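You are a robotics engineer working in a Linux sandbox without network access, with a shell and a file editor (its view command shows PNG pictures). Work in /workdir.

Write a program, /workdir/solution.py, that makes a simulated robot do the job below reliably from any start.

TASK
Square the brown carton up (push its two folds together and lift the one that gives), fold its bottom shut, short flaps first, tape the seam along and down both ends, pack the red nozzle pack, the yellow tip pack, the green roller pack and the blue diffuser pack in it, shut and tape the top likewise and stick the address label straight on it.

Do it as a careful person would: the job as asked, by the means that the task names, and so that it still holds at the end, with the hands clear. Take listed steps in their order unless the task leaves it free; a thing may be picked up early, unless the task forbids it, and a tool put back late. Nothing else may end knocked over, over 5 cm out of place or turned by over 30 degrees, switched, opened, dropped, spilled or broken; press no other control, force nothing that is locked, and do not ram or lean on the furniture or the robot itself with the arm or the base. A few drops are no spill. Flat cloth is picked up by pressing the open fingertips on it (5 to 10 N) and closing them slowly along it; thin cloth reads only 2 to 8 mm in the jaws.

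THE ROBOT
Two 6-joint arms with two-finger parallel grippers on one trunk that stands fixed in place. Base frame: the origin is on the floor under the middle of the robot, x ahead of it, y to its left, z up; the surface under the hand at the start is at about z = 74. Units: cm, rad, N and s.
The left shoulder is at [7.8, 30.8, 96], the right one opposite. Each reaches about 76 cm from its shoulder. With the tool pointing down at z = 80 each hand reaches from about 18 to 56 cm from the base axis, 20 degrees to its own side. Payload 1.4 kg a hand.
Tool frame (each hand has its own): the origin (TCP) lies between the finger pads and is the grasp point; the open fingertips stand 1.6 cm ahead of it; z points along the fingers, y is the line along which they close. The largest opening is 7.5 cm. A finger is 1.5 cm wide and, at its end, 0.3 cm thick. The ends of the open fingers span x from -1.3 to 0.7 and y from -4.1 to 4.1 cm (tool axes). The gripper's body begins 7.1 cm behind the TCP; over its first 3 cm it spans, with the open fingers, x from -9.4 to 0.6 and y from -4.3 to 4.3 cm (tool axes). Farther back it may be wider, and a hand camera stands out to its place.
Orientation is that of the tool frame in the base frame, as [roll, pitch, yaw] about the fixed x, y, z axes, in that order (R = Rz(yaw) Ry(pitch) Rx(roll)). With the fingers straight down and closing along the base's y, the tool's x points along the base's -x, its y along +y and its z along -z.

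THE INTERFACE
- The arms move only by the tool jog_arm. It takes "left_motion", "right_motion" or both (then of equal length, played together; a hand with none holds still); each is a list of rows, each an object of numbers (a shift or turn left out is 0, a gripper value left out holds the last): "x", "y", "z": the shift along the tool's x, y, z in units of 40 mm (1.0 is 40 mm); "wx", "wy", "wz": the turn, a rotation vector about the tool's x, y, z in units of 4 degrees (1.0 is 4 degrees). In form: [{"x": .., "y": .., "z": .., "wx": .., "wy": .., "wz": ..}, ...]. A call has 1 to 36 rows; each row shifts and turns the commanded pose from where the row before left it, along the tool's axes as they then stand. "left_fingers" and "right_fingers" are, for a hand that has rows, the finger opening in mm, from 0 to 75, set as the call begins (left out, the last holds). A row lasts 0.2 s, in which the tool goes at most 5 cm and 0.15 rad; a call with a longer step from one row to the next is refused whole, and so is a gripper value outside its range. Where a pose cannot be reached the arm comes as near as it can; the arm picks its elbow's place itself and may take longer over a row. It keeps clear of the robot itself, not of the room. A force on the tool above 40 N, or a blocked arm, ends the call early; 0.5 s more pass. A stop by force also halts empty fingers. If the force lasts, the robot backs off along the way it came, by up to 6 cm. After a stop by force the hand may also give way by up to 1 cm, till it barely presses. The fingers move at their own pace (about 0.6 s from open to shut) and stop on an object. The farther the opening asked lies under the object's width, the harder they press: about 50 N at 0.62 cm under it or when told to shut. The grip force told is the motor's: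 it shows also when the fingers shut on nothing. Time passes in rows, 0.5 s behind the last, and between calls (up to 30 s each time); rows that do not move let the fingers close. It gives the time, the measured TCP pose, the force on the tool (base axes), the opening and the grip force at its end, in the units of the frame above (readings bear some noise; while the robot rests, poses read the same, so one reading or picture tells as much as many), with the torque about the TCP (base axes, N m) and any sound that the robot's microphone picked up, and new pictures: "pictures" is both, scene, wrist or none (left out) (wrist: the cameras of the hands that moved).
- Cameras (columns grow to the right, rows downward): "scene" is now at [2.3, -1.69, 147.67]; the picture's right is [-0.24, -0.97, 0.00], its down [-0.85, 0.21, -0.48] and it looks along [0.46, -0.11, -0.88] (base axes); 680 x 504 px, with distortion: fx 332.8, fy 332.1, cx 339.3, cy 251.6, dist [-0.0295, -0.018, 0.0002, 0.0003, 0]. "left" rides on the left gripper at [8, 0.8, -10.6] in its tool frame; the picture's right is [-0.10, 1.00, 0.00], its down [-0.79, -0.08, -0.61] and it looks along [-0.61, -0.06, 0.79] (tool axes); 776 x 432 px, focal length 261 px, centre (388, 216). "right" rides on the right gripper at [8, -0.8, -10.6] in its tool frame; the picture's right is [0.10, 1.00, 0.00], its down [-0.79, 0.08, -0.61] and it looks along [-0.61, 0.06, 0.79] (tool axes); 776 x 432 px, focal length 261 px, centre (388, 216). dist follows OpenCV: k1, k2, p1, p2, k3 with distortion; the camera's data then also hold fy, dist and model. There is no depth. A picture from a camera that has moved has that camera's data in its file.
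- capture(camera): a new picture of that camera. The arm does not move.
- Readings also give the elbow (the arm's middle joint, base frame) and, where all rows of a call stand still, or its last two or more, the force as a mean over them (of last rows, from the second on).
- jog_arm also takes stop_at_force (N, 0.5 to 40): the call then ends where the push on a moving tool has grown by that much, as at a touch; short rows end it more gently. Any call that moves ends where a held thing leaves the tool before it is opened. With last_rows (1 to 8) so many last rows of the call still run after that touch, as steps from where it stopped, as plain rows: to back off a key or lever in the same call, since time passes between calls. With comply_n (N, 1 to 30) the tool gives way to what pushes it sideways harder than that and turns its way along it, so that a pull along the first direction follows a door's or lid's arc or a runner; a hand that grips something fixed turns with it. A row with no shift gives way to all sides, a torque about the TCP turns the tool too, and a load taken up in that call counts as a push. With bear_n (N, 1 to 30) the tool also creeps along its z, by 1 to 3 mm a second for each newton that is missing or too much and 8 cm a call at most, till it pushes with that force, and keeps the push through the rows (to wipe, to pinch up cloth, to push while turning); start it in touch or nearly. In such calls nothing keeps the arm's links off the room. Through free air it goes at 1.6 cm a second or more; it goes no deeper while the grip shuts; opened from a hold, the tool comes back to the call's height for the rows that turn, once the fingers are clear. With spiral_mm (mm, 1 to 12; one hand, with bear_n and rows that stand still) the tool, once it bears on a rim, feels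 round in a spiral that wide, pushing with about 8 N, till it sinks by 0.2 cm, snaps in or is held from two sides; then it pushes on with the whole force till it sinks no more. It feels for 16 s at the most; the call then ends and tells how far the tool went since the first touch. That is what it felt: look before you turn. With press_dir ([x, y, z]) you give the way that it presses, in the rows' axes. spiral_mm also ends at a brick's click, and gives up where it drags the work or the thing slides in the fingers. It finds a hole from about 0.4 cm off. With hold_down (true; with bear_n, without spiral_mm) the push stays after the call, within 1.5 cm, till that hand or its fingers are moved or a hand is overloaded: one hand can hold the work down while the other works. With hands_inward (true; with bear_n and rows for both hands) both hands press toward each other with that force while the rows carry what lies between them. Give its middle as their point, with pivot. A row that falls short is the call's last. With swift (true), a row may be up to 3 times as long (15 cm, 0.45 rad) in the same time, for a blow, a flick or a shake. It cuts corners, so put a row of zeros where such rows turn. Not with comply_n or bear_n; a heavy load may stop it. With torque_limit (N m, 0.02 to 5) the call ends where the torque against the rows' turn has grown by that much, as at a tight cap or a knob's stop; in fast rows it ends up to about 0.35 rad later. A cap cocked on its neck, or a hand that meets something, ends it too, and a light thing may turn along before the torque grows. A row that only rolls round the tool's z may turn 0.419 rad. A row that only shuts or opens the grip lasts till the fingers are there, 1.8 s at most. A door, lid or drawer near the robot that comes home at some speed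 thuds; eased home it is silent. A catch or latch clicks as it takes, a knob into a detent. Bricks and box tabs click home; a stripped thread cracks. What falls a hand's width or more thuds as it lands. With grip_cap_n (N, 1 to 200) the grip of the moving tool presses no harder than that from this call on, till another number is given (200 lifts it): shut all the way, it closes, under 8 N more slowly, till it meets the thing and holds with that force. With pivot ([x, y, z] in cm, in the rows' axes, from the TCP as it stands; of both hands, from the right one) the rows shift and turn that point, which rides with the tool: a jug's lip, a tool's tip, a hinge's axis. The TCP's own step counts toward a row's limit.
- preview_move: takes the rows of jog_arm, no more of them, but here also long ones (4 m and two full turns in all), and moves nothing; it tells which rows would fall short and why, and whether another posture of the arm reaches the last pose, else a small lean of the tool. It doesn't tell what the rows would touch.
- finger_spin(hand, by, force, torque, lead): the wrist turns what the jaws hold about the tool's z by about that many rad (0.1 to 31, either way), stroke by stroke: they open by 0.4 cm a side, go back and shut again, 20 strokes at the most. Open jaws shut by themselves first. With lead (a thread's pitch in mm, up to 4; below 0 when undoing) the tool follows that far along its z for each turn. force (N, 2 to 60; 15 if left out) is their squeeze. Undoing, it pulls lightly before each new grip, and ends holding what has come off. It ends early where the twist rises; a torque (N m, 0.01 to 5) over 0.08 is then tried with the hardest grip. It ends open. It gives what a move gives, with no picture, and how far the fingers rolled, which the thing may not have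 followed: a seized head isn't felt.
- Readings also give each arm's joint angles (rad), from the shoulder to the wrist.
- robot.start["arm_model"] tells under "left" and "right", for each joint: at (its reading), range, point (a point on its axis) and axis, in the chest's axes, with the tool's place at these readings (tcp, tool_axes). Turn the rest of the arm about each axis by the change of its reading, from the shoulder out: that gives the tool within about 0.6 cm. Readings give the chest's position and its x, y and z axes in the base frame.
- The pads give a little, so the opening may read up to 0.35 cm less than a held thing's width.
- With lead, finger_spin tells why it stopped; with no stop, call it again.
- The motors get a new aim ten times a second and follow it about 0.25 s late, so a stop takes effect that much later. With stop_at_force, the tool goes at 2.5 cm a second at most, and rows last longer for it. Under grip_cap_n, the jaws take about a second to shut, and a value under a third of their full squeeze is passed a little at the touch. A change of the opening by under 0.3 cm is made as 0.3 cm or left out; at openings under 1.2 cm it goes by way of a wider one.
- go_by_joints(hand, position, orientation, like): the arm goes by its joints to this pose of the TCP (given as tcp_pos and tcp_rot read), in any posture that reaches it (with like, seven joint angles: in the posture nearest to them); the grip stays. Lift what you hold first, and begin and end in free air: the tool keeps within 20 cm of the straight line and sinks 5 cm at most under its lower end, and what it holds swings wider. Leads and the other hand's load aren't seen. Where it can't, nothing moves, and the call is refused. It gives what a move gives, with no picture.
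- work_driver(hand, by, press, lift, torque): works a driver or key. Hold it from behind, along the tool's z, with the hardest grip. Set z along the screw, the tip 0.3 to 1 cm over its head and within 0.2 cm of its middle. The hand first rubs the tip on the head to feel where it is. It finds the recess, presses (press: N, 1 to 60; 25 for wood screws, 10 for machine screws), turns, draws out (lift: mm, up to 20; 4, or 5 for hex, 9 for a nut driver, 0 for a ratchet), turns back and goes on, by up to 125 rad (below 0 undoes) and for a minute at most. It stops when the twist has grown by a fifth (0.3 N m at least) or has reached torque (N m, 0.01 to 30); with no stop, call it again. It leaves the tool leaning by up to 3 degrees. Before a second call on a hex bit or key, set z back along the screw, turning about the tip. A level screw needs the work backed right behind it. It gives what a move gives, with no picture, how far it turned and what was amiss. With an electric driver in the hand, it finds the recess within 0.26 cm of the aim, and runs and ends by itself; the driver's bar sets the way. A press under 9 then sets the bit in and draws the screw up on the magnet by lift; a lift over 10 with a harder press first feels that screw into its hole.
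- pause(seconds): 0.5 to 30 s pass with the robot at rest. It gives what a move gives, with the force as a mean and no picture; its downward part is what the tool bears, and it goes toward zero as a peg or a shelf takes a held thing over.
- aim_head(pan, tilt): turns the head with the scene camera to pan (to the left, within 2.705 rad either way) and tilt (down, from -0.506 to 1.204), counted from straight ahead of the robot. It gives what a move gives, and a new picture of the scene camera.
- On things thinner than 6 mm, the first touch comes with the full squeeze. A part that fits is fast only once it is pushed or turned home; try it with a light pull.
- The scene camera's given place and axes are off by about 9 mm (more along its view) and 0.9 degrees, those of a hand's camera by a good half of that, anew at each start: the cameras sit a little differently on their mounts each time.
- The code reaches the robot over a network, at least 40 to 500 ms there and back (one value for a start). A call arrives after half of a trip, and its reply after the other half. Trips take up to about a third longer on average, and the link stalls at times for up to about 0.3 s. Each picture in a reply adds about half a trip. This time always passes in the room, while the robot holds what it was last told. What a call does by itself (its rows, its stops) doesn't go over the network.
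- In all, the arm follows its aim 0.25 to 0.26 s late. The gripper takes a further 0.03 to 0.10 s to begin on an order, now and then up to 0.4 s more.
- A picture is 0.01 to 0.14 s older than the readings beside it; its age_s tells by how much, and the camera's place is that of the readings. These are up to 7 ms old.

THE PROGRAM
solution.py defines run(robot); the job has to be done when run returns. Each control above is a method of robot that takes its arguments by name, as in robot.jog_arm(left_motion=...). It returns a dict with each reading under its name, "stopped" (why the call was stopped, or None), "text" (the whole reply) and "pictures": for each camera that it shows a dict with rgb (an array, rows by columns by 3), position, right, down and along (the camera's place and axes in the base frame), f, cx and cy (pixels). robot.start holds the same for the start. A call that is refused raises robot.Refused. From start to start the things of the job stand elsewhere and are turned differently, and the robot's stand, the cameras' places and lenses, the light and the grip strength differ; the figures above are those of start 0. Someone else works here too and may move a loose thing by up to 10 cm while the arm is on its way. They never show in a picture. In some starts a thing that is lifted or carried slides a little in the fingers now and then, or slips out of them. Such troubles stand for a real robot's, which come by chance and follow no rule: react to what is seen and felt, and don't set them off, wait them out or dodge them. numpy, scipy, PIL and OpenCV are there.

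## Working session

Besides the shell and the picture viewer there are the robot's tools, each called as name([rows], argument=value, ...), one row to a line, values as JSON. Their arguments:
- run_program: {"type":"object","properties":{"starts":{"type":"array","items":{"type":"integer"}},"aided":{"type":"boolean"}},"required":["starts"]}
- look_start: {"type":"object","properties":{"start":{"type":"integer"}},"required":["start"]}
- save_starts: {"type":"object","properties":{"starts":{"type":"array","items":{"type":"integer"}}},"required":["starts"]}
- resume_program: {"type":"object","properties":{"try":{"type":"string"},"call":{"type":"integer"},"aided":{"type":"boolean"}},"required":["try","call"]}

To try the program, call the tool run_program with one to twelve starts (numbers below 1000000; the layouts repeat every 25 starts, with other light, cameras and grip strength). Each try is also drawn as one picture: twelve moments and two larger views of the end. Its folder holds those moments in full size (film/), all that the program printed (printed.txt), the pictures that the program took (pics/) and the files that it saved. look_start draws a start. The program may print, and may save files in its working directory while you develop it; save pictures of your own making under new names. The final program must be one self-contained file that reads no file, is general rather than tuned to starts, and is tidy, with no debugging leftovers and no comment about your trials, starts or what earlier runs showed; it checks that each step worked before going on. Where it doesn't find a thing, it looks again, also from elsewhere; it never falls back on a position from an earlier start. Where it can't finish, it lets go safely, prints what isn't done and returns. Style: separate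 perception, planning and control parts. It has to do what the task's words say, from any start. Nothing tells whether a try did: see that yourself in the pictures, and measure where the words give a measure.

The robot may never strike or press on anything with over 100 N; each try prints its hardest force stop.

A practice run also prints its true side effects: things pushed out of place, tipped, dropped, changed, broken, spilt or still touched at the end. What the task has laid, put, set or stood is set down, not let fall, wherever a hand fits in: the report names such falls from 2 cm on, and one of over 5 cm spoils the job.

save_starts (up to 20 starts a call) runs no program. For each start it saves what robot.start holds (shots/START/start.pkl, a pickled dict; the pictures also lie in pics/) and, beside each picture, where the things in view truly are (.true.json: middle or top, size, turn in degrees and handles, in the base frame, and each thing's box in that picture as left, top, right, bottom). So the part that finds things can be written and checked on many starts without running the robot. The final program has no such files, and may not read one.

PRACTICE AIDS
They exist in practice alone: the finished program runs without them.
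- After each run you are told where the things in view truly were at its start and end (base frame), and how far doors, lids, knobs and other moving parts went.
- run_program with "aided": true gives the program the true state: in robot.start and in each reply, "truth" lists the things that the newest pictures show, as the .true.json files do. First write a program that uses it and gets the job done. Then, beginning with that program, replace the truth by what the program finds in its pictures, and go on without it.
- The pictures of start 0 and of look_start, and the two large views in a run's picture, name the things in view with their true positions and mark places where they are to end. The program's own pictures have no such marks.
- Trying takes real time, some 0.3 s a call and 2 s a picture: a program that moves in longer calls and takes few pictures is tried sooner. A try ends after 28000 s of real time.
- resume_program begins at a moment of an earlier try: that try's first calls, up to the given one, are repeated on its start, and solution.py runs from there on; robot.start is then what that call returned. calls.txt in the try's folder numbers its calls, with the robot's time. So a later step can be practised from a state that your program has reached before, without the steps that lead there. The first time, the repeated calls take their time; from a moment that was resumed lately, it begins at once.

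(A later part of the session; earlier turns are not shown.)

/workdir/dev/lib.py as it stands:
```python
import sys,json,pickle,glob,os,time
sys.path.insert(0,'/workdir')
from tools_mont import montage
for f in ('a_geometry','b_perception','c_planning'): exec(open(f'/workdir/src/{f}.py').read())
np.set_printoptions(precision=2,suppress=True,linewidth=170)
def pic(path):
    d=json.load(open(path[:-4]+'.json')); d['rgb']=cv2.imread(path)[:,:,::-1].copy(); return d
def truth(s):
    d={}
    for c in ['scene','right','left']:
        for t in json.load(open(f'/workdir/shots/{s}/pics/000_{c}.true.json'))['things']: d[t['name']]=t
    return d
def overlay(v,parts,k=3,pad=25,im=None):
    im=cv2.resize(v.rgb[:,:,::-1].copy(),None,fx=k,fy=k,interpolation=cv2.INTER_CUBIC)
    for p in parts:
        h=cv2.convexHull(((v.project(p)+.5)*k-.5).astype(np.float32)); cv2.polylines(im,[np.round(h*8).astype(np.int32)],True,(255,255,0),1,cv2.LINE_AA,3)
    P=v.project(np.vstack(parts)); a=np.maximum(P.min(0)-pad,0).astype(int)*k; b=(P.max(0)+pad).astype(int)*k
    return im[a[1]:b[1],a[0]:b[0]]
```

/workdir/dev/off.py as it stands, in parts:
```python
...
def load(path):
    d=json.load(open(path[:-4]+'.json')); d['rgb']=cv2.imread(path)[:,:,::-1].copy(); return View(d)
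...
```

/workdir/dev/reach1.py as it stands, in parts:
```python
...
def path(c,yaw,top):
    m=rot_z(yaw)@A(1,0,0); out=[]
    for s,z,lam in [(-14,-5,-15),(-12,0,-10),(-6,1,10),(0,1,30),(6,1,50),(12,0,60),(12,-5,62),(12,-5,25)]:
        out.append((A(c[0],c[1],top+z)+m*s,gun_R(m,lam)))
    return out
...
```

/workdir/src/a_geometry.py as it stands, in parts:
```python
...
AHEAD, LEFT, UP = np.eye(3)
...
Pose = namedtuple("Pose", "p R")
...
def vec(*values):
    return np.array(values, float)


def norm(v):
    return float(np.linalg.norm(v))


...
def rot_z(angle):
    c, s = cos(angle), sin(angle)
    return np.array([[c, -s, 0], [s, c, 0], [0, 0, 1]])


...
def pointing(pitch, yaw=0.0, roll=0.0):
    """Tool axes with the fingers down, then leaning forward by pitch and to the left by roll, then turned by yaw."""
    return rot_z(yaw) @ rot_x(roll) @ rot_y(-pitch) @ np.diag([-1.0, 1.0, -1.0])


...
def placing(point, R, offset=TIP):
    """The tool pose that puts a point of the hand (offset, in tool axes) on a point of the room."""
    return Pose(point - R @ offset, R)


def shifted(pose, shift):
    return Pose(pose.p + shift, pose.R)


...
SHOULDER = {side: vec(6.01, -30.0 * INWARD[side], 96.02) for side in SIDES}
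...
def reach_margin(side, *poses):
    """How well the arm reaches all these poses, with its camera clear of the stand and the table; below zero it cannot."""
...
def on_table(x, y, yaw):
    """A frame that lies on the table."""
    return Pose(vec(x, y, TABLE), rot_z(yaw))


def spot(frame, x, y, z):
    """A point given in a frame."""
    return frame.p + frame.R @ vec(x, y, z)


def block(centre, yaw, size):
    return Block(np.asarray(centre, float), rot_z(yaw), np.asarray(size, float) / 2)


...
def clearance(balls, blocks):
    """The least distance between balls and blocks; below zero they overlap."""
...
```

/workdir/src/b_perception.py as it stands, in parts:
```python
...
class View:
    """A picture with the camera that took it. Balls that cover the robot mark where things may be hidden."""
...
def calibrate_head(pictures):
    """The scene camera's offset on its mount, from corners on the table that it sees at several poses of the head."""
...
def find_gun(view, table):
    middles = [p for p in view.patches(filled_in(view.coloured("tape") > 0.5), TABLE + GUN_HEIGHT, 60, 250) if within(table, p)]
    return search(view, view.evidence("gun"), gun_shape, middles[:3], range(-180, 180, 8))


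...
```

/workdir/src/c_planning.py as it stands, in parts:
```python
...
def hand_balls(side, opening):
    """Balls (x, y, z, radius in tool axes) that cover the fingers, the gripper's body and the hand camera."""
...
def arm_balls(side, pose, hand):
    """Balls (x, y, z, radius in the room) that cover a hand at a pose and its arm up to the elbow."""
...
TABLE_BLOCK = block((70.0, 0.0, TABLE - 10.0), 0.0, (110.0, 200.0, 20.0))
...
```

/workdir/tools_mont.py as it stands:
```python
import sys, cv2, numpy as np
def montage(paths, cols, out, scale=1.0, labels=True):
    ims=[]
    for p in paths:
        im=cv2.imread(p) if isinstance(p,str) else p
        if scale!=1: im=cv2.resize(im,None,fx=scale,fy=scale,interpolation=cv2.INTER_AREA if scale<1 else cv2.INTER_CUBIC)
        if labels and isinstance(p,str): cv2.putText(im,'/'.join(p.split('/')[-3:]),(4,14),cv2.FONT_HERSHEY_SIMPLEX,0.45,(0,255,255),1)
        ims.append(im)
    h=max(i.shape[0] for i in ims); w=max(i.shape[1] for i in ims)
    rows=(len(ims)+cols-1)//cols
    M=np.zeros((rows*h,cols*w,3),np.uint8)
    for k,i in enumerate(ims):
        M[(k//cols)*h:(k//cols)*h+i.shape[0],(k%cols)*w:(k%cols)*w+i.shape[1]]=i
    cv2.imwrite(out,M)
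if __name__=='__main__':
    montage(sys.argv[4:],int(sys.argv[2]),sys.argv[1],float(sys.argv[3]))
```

View /workdir/v/m.png

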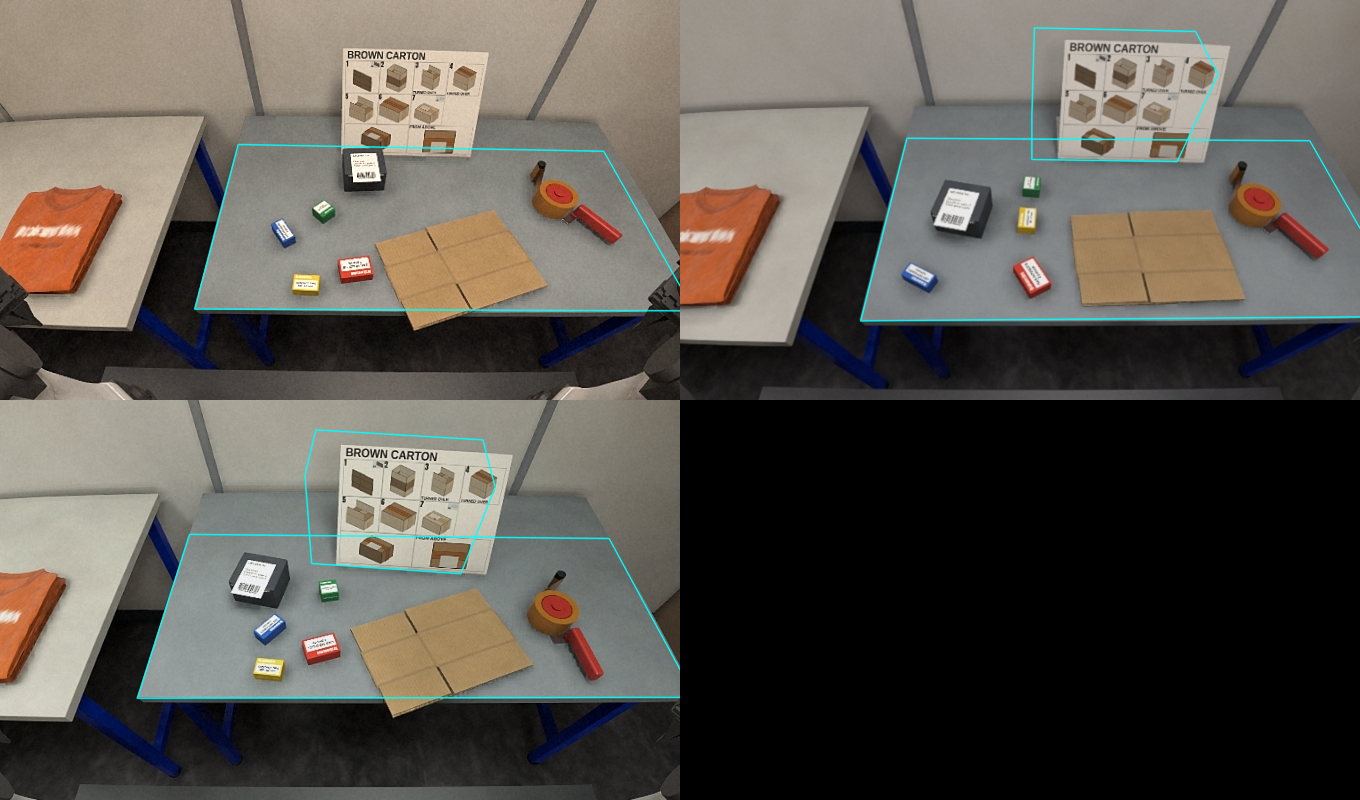

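```bash
cd /workdir/dev && cat > t4.py <<'E'
from lib import *
out={}
for s in range(25):
    f=f'/workdir/runs/073_start{s}/cal.pkl'
    if os.path.exists(f):
        P=[d[1]['pictures']['scene'] for d in pickle.load(open(f,'rb')) if d[0]=='head'][::-1]; v=View(P[0],calibrate_head(P))
    else: v=View(pic(f'/workdir/shots/{s}/pics/000_scene.png'))
    tb=block((60,-25,74),0,(80,130,0)); g=find_gun(v,tb); T=truth(s).get('red tape gun')
    vals=g.values if not T else vec(*T['centre'][:2],T['yaw'])
    if vals is None: print(s,None); continue
    F=on_table(*vals); h=spot(F,-9,-1.75,0)-SHOULDER['right']; az=math.degrees(math.atan2(h[1],h[0]))
    print(s,vals.round(0),'T' if T else round(g.misfit,2),'r %.0f rel %.0f'%(norm(h[:2]),vals[2]-az),end=' | ' if s%2==0 else '\n')
E
python3 t4.py
```

```text
0 [ 64. -64.  34.] 0.04 r 66 rel 73 | 1 None
2 [ 61. -54.   9.] 0.12 r 54 rel 39 | 3 [ 59. -64.  31.] 0.04 r 61 rel 72
4 [ 45. -54.  10.] 0.23 r 41 rel 52 | 5 [ 57. -42.  15.] T r 46 rel 36
6 None
7 None
8 [ 54. -51. -75.] 0.39 r 46 rel -59 | 9 [ 60. -62.  30.] 0.04 r 61 rel 69
10 [ 41. -51.  16.] 0.09 r 37 rel 60 | 11 [ 53. -53.  31.] 0.4 r 50 rel 67
12 [ 65. -58.  -9.] 0.06 r 57 rel 20 | 13 [ 58. -57.  -9.] 0.39 r 50 rel 24
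14 [ 53. -63. -10.] 0.36 r 50 rel 32 | 15 [ 55. -60.  24.] 0.13 r 55 rel 65
16 [ 56. -56.   6.] 0.02 r 50 rel 40 | 17 None
18 None
19 None
20 [ 54. -61.   9.] 0.09 r 52 rel 50 | 21 [ 49. -64.  10.] 0.03 r 50 rel 57
22 [ 45. -43.  25.] 0.09 r 36 rel 54 | 23 None
24 None
```

```bash
cd /workdir/dev && cat > t5.py <<'E'
from lib import *
for g in ((64,-64.4,34.5),(58.6,-64.3,30.7),(60.3,-62.4,30.4),(65,-57.8,-9),(55,-60,24),(68,-66,35),(70,-60,10)):
    F=on_table(*g); res=[]
    for d in (0,10,20,30,40):
        best=None
        for roll in (0,10,20,30,40):
            for pitch in range(0,70,5):
                for x in (-13,-11,-9):
                    R=pointing(pitch,g[2]-d,-roll); p=placing(spot(F,x,-1.75,2.2),R)
                    room=clearance(arm_balls('right',p,hand_balls('right',6)),[TABLE_BLOCK])
                    if reach_margin('right',p,shifted(p,UP*4))>0.02 and room>0.8 and not best: best=(roll,pitch,x)
        res.append((d,best))
    print(g,res)
print('flipped')
for y in (-35,-40,-45,-50,-55):
    print(y,[(x,[yaw for yaw in range(0,100,10) if reach_margin('right',*[Pose(spot(on_table(x,y,yaw),-5.8,-1.75,2.1+z),rot_z(yaw)@pointing(-12,180)) for z in (0,10)])>0.06][:1]) for x in (40,44,48,52,56,60)])
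E
python3 t5.py
```

```text
(64, -64.4, 34.5) [(0, None), (10, None), (20, (10, 50, -13)), (30, (10, 40, -13)), (40, (0, 45, -13))]
(58.6, -64.3, 30.7) [(0, (20, 5, -13)), (10, (10, 30, -13)), (20, (0, 45, -13)), (30, (0, 35, -13)), (40, (0, 35, -13))]
(60.3, -62.4, 30.4) [(0, (10, 40, -13)), (10, (10, 30, -13)), (20, (0, 40, -13)), (30, (0, 35, -13)), (40, (0, 30, -13))]
(65, -57.8, -9) [(0, (0, 15, -13)), (10, (0, 15, -13)), (20, (0, 15, -13)), (30, (0, 15, -13)), (40, (0, 15, -13))]
(55, -60, 24) [(0, (0, 15, -13)), (10, (0, 15, -13)), (20, (0, 15, -13)), (30, (0, 15, -13)), (40, (0, 15, -13))]
(68, -66, 35) [(0, None), (10, None), (20, None), (30, None), (40, (10, 50, -13))]
(70, -60, 10) [(0, (0, 40, -13)), (10, (0, 35, -13)), (20, (0, 35, -13)), (30, (0, 35, -13)), (40, (0, 35, -13))]
flipped
-35 [(40, [40]), (44, [40]), (48, [50]), (52, [50]), (56, [50]), (60, [50])]
-40 [(40, [30]), (44, [40]), (48, [40]), (52, [40]), (56, [40]), (60, [50])]
-45 [(40, [30]), (44, [30]), (48, [30]), (52, [40]), (56, [40]), (60, [40])]
-50 [(40, [20]), (44, [30]), (48, [30]), (52, [30]), (56, [40]), (60, [])]
-55 [(40, [20]), (44, [20]), (48, [20]), (52, [30]), (56, [30]), (60, [])]
```

```bash
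cd /workdir && for r in $(grep -l ' lw ' runs/0[23]*/printed.txt | tail -4 | head -3); do echo $r; grep ' lw ' $r | cut -c1-190 | head -12; done; grep -n "def loaded" -A12 dev/ctl0.py dev/kin.py | head -16
```

```text
runs/023_start14/printed.txt
  # 7 4 lw 2.0 tilt 0 L [-0.12 -0.04  0.18] [-1.5, 4.1, 7.8] 0 R [-1.42  2.22 -0.6 ] [-4.9, 3.5, 0.9] 5 None
  # 9 7 lw 2.0 tilt 0 L [-0.05 -0.78  0.28] [0.4, 2.4, 5.5] 2 R [-1.78  4.01  0.09] [2.3, -2.1, -1.1] 9 None
  # 11 10 lw 2.0 tilt 0 L [-0.26 -1.61  0.41] [-1.1, 1.5, 2.7] 3 R [-2.42  5.69  0.32] [-5.8, 3.0, 0.3] 14 None
  # 13 13 lw 2.0 tilt 0 L [-0.52 -2.59  0.5 ] [-0.2, 1.9, 2.3] 5 R [-2.99  7.18  0.74] [0.7, -1.5, -0.7] 17 None
  # 15 16 lw 2.0 tilt 1 L [-0.68 -3.61  1.06] [-0.5, 1.2, 1.0] 7 R [-3.66  8.55  1.29] [2.7, -0.4, 1.0] 21 None
  # 17 19 lw 2.0 tilt 0 L [-0.4  -5.03  1.86] [2.9, -0.5, -0.5] 10 R [-4.21 10.14  1.76] [0.9, -0.9, -0.4] 25 None
  # 19 22 lw 2.0 tilt 0 L [-0.54 -6.13  2.66] [0.3, -0.3, -0.1] 12 R [-4.97 11.62  2.16] [4.6, -3.0, -1.4] 29 None
  # 29 4 lw 2.0 tilt 2 L [0.26 0.41 0.03] [1.1, -1.6, 8.3] 5 R [-1.98  5.34 -0.91] [0.6, -1.7, 1.6] 5 None
  # 31 7 lw 2.0 tilt 2 L [0.1  0.23 0.07] [-1.4, 2.4, 8.6] 5 R [-3.12  7.62 -0.91] [0.7, -1.3, -1.4] 10 None
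  # 33 10 lw 2.0 tilt 2 L [0.05 0.07 0.13] [-2.2, 4.2, 8.2] 5 R [-3.69  8.99 -0.6 ] [-3.2, 3.5, 1.3] 14 None
  # 35 13 lw 2.0 tilt 2 L [0.04 0.02 0.19] [-3.9, 5.4, 5.5] 5 R [-4.1  10.58  0.07] [2.2, -2.3, -1.2] 17 None
  # 37 16 lw 2.0 tilt 1 L [ 0.09 -1.53  0.35] [-0.4, 2.4, 2.6] 8 R [-4.7  12.12  0.49] [-1.4, 0.4, 0.4] 21 None
runs/025_start5/printed.txt
  # 8 4 lw 2.0 tilt 0 L [-0.06  0.07  0.02] [0.8, 2.9, 8.2] 1 R [-0.36  0.11  0.14] [-0.8, -2.0, -0.2] 1 None
  # 10 7 lw 2.0 tilt 1 L [-0.07 -0.01  0.05] [0.8, 3.8, 6.3] 1 R [-0.46  0.33  0.18] [-1.0, -5.8, -3.2] 1 None
  # 12 10 lw 2.0 tilt 4 L [-0.08 -0.08  0.11] [4.6, 6.9, 4.8] 1 R [-0.21  0.47  0.38] [-0.2, -10.1, -2.6] 1 None
  # 14 13 lw 2.0 tilt 5 L [-0.09 -0.16  0.11] [2.4, 7.7, 6.4] 1 R [-0.23  0.61  0.61] [-3.7, -8.6, -0.1] 2 None
  # 16 16 lw 16.2 tilt 0 L [-0.1  -0.22  0.11] [1.2, 10.8, 7.3] 1 R [-0.27  1.08  0.86] [-3.2, -12.4, 2.2] 3 None
  # 26 4 lw 2.0 tilt 0 L [-0.09  0.05  0.11] [-1.3, 3.2, 5.7] 0 R [-0.15  0.03  0.26] [-1.9, -0.4, 1.2] 1 None
  # 28 7 lw 5.4 tilt 0 L [-0.09 -0.04  0.12] [-2.0, 4.9, 6.5] 0 R [-0.35  0.26  0.46] [-0.8, -4.9, -1.4] 1 None
  # 30 10 lw 10.4 tilt 1 L [-0.11 -0.13  0.16] [3.1, 6.1, 6.4] 0 R [-0.29  0.54  0.5 ] [-1.1, -7.6, -1.7] 2 None
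  # 40 4 lw 2.0 tilt 0 L [-0.11  0.05  0.14] [-1.5, 3.1, 7.6] 1 R [0.03 0.06 0.48] [-1.1, -3.2, 2.4] 0 None
  # 42 7 lw 4.5 tilt 0 L [-0.09 -0.05  0.16] [2.1, 4.5, 6.1] 1 R [-0.17  0.2   0.45] [-0.6, -4.7, -2.6] 1 None
  # 44 10 lw 8.9 tilt 1 L [-0.12 -0.16  0.2 ] [5.8, 7.3, 6.0] 1 R [-0.27  0.47  0.52] [-4.5, -8.1, 1.4] 1 None
  # 46 13 lw 14.0 tilt 0 L [-0.14 -0.2   0.21] [3.4, 7.1, 6.4] 1 R [-0.25  0.75  0.69] [-5.5, -10.3, 1.7] 2 None
runs/026_start5/printed.txt
  # 8 4 lw 2.0 178.0 tilt 0 [0.06 0.63 0.2 ] -103.0 L [-0.05  0.03  0.15] [1.1, 2.4, 7.2] R [-0.12  0.    0.29] [0.2, -2.4, 0.1] None
  # 10 7 lw 2.0 178.0 tilt 2 [-0.04  0.61  0.6 ] -104.0 L [-0.05 -0.07  0.16] [1.6, 4.0, 6.6] R [-0.53  0.19  0.26] [-1.6, -5.6, -2.3] None
  # 12 10 lw 2.5 177.5 tilt 4 [0.06 0.63 1.  ] -104.0 L [-0.06 -0.12  0.16] [0.6, 6.4, 7.0] R [-0.4   0.42  0.38] [-1.9, -7.6, -0.9] None
  # 14 13 lw 13.3 166.7 tilt 2 [0.06 0.63 0.6 ] -104.0 L [-0.04 -0.22  0.16] [-1.2, 8.9, 6.8] R [-0.45  0.83  0.65] [-1.3, -9.6, -0.4] None
  # 16 30 lw 13.7 166.3 tilt 6 [0.11 0.85 1.2 ] -103.0 L [-0.05  0.18  0.11] [-0.3, 4.1, 7.4] R [-0.16 -0.69 -0.11] [-1.5, -6.3, -0.1] None
  # 18 70 lw 66.6 113.4 tilt 0 [-0.    1.33  0.2 ] -104.0 L [ 0.05  0.83 -0.05] [3.9, 4.0, 5.6] R [-0.22 -0.03  0.12] [-1.6, -1.2, -0.2] None
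  # 20 100 lw 97.6 82.4 tilt 1 [-0.02  1.43  0.3 ] -103.0 L [ 0.03  0.82 -0.14] [-0.1, 2.9, 5.6] R [-0.07  0.12  0.69] [-0.1, -1.9, 2.6] None
  # 22 110 lw 108.4 71.6 tilt 1 [-0.02  1.43  0.3 ] -103.0 L [ 0.03  0.82 -0.14] [-0.5, 2.5, 5.2] R [0.1  0.32 0.85] [-2.0, -1.6, 3.0] None
  # 24 133 lw 131.5 48.5 tilt 0 [-0.05  1.53  0.2 ] -103.0 L [0.08 6.83 0.53] [-2.5, -0.9, 1.2] R [-0.32 -0.39 -0.03] [-1.5, -1.6, 0.3] None
  # 26 105 lw 101.2 78.8 tilt 0 [-0.14  1.92  0.2 ] -103.0 L [0.09 6.82 0.54] [-1.3, -1.1, 0.4] R [-0.11 -0.24 -0.32] [1.8, 1.1, -0.5] None
  # 28 0 lw 70.1 109.9 tilt 0 [-0.06  2.04  0.2 ] -103.0 L [0.09 6.81 0.54] [-0.8, 0.6, 0.7] R [-0.05  0.13  0.21] [1.2, 0.7, -2.4] None
dev/ctl0.py:148:def loaded(side, pose, loads):
dev/ctl0.py-149-    """command that puts the tool at pose while outer forces (point, force) act on it"""
dev/ctl0.py-150-    q = solve_joints(side, *pose)[0]
dev/ctl0.py-151-    w = sum(np.r_[f, np.cross((p - pose[0]) / 100, f)] for p, f in loads)
dev/ctl0.py-152-    return joints_pose(side, q - jacobian(side, q).T @ w / KP)
dev/ctl0.py-153-
dev/ctl0.py-154-
dev/ctl0.py-155-def flapR(side, el, lam, yaw=0, cam=1):
dev/ctl0.py-156-    m = MIRROR[side]; d = A(math.cos(math.radians(el)), 0, -math.sin(math.radians(el))); s = A(0, m, 0)
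dev/ctl0.py-157-    l = math.radians(lam); z = d * math.cos(l) + s * math.sin(l); x = (-s * math.cos(l) + d * math.sin(l)) * cam
dev/ctl0.py-158-    return rot_z(yaw) @ tool_axes(z, x)
dev/ctl0.py-159-
dev/ctl0.py-160-
```

```bash
cd /workdir; ls; wc -l src/* dev/*.py; cat src/a_geometry.py
```

```text
aims.py
dev
dry.py
mk.sh
pics
runs
sc.py
shots
solution.py
src
stack.py
stack2.py
start0
tools_mont.py
v
   239 src/a_geometry.py
   321 src/b_perception.py
    87 src/c_planning.py
   103 src/d_control.py
    30 dev/cam.py
    21 dev/col.py
   263 dev/ctl0.py
    26 dev/e1.py
    39 dev/e10.py
    31 dev/e11.py
     5 dev/e12.py
    33 dev/e13.py
     5 dev/e14.py
    21 dev/e15.py
     4 dev/e16.py
    12 dev/e17.py
    24 dev/e18.py
    31 dev/e19.py
    18 dev/e2.py
    26 dev/e20.py
    20 dev/e21.py
     9 dev/e22.py
    14 dev/e23.py
    16 dev/e24.py
    33 dev/e25.py
    11 dev/e26.py
    21 dev/e27.py
    17 dev/e28.py
    20 dev/e29.py
    28 dev/e3.py
    22 dev/e30.py
    15 dev/e31.py
     8 dev/e32.py
    33 dev/e4.py
    19 dev/e5.py
     7 dev/e6.py
    15 dev/e7.py
    30 dev/e8.py
     2 dev/e9.py
    15 dev/force.py
    60 dev/kin.py
     8 dev/last.py
    18 dev/lib.py
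    10 dev/list.py
    36 dev/off.py
    15 dev/p5.py
    22 dev/reach1.py
    15 dev/reach2.py
    13 dev/reach3.py
    17 dev/reach4.py
    27 dev/reach5.py
    11 dev/reach6.py
    16 dev/reach7.py
    28 dev/reach8.py
    67 dev/rig.py
    54 dev/s_clamp.py
   150 dev/s_fold.py
     9 dev/s_label.py
    45 dev/s_pack.py
    45 dev/s_pinch.py
    58 dev/s_roll.py
    62 dev/s_roll2.py
    65 dev/s_tape.py
    14 dev/survey.py
     6 dev/t1.py
    25 dev/t2.py
     8 dev/t3.py
    12 dev/t4.py
    16 dev/t5.py
    13 dev/top.py
  2639 total
import functools
import itertools
import math
import re
from collections import namedtuple

import cv2
import numpy as np
from scipy import optimize
from scipy.spatial.transform import Rotation

# =====================================================================================================================
# Geometry: frames, the arms' kinematics and the sizes of the things. Lengths are in cm, angles in degrees unless said.
# =====================================================================================================================

AHEAD, LEFT, UP = np.eye(3)
TABLE = 74.0
SIDES = ("left", "right")
INWARD = {"left": -1.0, "right": 1.0}

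Pose = namedtuple("Pose", "p R")
Block = namedtuple("Block", "centre R half")


def vec(*values):
    return np.array(values, float)


def norm(v):
    return float(np.linalg.norm(v))


def unit(v):
    return np.asarray(v, float) / norm(v)


def sin(angle):
    return math.sin(math.radians(angle))


def cos(angle):
    return math.cos(math.radians(angle))


def wrap(angle, period=360.0):
    return (angle + period / 2) % period - period / 2


def rot_x(angle):
    c, s = cos(angle), sin(angle)
    return np.array([[1, 0, 0], [0, c, -s], [0, s, c]])


def rot_y(angle):
    c, s = cos(angle), sin(angle)
    return np.array([[c, 0, s], [0, 1, 0], [-s, 0, c]])


def rot_z(angle):
    c, s = cos(angle), sin(angle)
    return np.array([[c, -s, 0], [s, c, 0], [0, 0, 1]])


def turn_of(R):
    """The rotation vector (rad) of a rotation matrix."""
    return cv2.Rodrigues(np.asarray(R, float))[0].ravel()


def turned_by(w):
    """The rotation matrix of a rotation vector (rad)."""
    return cv2.Rodrigues(np.asarray(w, float))[0]


def angle_between(Ra, Rb):
    return math.degrees(math.acos(np.clip((np.trace(Ra.T @ Rb) - 1) / 2, -1, 1)))


def pointing(pitch, yaw=0.0, roll=0.0):
    """Tool axes with the fingers down, then leaning forward by pitch and to the left by roll, then turned by yaw."""
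    return rot_z(yaw) @ rot_x(roll) @ rot_y(-pitch) @ np.diag([-1.0, 1.0, -1.0])


def tool_axes(z, x):
    """Tool axes with the fingers along z and the camera's side towards x."""
    z = unit(z)
    x = unit(x - z * np.dot(x, z))
    return np.column_stack([x, np.cross(z, x), z])


TIP = vec(0.0, 0.0, 1.6)


def placing(point, R, offset=TIP):
    """The tool pose that puts a point of the hand (offset, in tool axes) on a point of the room."""
    return Pose(point - R @ offset, R)


def shifted(pose, shift):
    return Pose(pose.p + shift, pose.R)


def between(a, b, t):
    return Pose(a.p + (b.p - a.p) * t, a.R @ turned_by(turn_of(a.R.T @ b.R) * t))


# An arm's links, its joints' limits (rad) and their stiffness (N m / rad).
SHOULDER = {side: vec(6.01, -30.0 * INWARD[side], 96.02) for side in SIDES}
SHOULDER_OUT, UPPER_ARM, FOREARM, FOREARM_BEND, WRIST_LINK, HAND_LINK, HAND_CRANK = 2.0, 26.4, 25.225, 0.24, 7.39, 16.64, 4.4
JOINT_LOW = vec(-2.583, -1.536, 0.035, -1.536, 0.035, -2.059)
JOINT_HIGH = vec(3.019, 2.059, 3.054, 1.536, 3.107, 2.059)
JOINT_STIFFNESS = vec(80, 80, 80, 10, 10, 10)
CAMERA_HEAD = vec(8.3, 0.8, -11.2)
STAND_FRONT, STAND_TOP = 16.0, 85.5


def solve_joints(side, pose):
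    """The joint angles for a tool pose, and by how much (rad) the tightest joint stays within its limits."""
    m = INWARD[side]
    wrist = pose.p - HAND_LINK * pose.R[:, 2] - HAND_CRANK * pose.R[:, 0] - SHOULDER[side]
    pan = math.atan2(wrist[1], wrist[0])
    local = rot_z(-math.degrees(pan)) @ pose.R
    bend = math.asin(min(1.0, max(-1.0, -local[1, 2])))
    pitch = (math.atan2(local[0, 2], local[2, 2]) + 1.0) % (2 * math.pi) - 1.0
    roll = math.atan2(local[1, 0], local[1, 1])
    out = math.hypot(wrist[0], wrist[1]) - SHOULDER_OUT - WRIST_LINK * math.sin(pitch)
    high = wrist[2] - WRIST_LINK * math.cos(pitch)
    span = math.hypot(out, high)
    elbow = math.acos(min(1.0, max(-1.0, (span ** 2 - UPPER_ARM ** 2 - FOREARM ** 2) / (2 * UPPER_ARM * FOREARM))))
    lift = math.atan2(out, high) - math.atan2(FOREARM * math.sin(elbow), UPPER_ARM + FOREARM * math.cos(elbow))
    q = vec(m * pan, lift, elbow + FOREARM_BEND, pitch - lift - elbow - FOREARM_BEND, math.pi / 2 + m * bend, m * roll)
    return q, min((q - JOINT_LOW).min(), (JOINT_HIGH - q).min(), (UPPER_ARM + FOREARM - span) / 12.0)


def arm_chain(side, q):
    """For joint angles: the places and axes of the six joints, and the tool pose."""
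    m = INWARD[side]
    plane = rot_z(math.degrees(m * q[0]))
    pitch = q[1] + q[2] + q[3]
    places = [SHOULDER[side], SHOULDER[side] + SHOULDER_OUT * plane[:, 0]]
    for length, angle in ((UPPER_ARM, q[1]), (FOREARM, q[1] + q[2] - FOREARM_BEND), (WRIST_LINK, pitch)):
        places.append(places[-1] + length * (math.sin(angle) * plane[:, 0] + math.cos(angle) * UP))
    wrist = plane @ rot_y(math.degrees(pitch))
    R = wrist @ rot_x(math.degrees(m * (q[4] - math.pi / 2))) @ rot_z(math.degrees(m * q[5]))
    axes = [m * UP, plane[:, 1], plane[:, 1], plane[:, 1], m * wrist[:, 0], m * R[:, 2]]
    tool = Pose(places[4] + HAND_LINK * R[:, 2] + HAND_CRANK * R[:, 0], R)
    return np.array(places + [places[4]]), np.array(axes), tool


def reach_margin(side, *poses):
    """How well the arm reaches all these poses, with its camera clear of the stand and the table; below zero it cannot."""
    least = np.inf
    for pose in poses:
        x, _, z = pose.p + pose.R @ (CAMERA_HEAD * vec(1, -INWARD[side], 1))
        room = min(math.hypot(max(x - STAND_FRONT, 0), max(z - STAND_TOP, 0)) - 3.0, z - TABLE - 3.5)
        least = min(least, solve_joints(side, pose)[1], room / 12.0)
    return least


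def within_reach(side, pose):
    """The pose itself, or the one that the arm comes to with its joints held just within their limits."""
    q, margin = solve_joints(side, pose)
    if margin > 0.01:
        return pose
    q[2] = max(q[2], FOREARM_BEND + 0.12)
    return arm_chain(side, np.clip(q, JOINT_LOW + 0.012, JOINT_HIGH - 0.012))[2]


def bearing(side, pose, point, force):
    """The command under which the soft arm stands at a pose while the hand exerts a force (N) at a point."""
    q = solve_joints(side, pose)[0]
    places, axes, _ = arm_chain(side, q)
    torques = np.einsum("ij,ij->i", np.cross((point - places) / 100.0, force), axes)
    tool, moved = arm_chain(side, q)[2], arm_chain(side, q + torques / JOINT_STIFFNESS)[2]
    return Pose(pose.p + moved.p - tool.p, moved.R @ tool.R.T @ pose.R)


def exerted(side, aim, pose, point):
    """The force (N) that a hand exerts at a point, told by how far its joints have given way; the wrist rubs least."""
    q = solve_joints(side, pose)[0]
    places, axes, _ = arm_chain(side, q)
    weights = vec(1, 1, 1, 8, 8, 8)
    levers = np.cross(axes, (point - places) / 100.0) * weights[:, None]
    return np.linalg.lstsq(levers, (solve_joints(side, aim)[0] - q) * JOINT_STIFFNESS * weights, rcond=None)[0]


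def yaw_of(R):
    return math.degrees(math.atan2(R[1, 0], R[0, 0]))


def on_table(x, y, yaw):
    """A frame that lies on the table."""
    return Pose(vec(x, y, TABLE), rot_z(yaw))


def spot(frame, x, y, z):
    """A point given in a frame."""
    return frame.p + frame.R @ vec(x, y, z)


def block(centre, yaw, size):
    return Block(np.asarray(centre, float), rot_z(yaw), np.asarray(size, float) / 2)


def block_on(frame, size, x=0.0, y=0.0):
    """A block that stands on a frame's plane."""
    return Block(spot(frame, x, y, size[2] / 2), frame.R, np.asarray(size, float) / 2)


def corners(solid):
    return solid.centre + np.array(list(itertools.product((-1, 1), repeat=3))) * solid.half @ solid.R.T


def clearance(balls, blocks):
    """The least distance between balls and blocks; below zero they overlap."""
    least = np.inf
    for centre, R, half in blocks:
        beyond = np.abs((balls[:, :3] - centre) @ R) - half
        distance = np.linalg.norm(np.maximum(beyond, 0), axis=1) + np.minimum(beyond.max(axis=1), 0)
        least = min(least, (distance - balls[:, 3]).min())
    return least


# The carton: its frame lies under its middle, with y along the seam. While it is flat, the frame lies under the middle
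# of the lower long wall, with the bottom flaps towards -x and the fold that gives on the -y side.
HALF_WIDTH, HALF_LENGTH, FLAP = 7.85, 11.35, 7.5
HALF_TUBE = 12.55
FLAT_SIZE, FLAT_MIDDLE = (2 * HALF_TUBE, 37.0, 1.0), -7.5
BOTTOM_UP, UPRIGHT = 17.85, 10.45

PACKS = {"red": (8.0, 5.4, 3.0), "yellow": (6.2, 4.2, 2.8), "green": (4.6, 4.6, 3.2), "blue": (7.2, 3.6, 3.0)}

# The label's frame lies under its middle, with x towards the back of the feeder.
LABEL_LENGTH, LABEL_WIDTH, FEEDER_HEIGHT = 11.4, 7.6, 7.5

# The tape gun: x runs from the handle to the roller, z along the roll's axis; lying, its middle is at GUN_HEIGHT.
GUN_HEIGHT, TAPE_WIDTH = 2.9, 4.8
GUN_ROLL, ROLL_RADIUS = vec(3.75, 0.85, 0.0), 5.4
GUN_ROLLER, ROLLER_RADIUS = vec(14.15, -5.05, 0.0), 1.2
GUN_HANDLE = Block(vec(-8.7, -1.75, 0.0), np.eye(3), vec(6.3, 1.3, 1.1))
```

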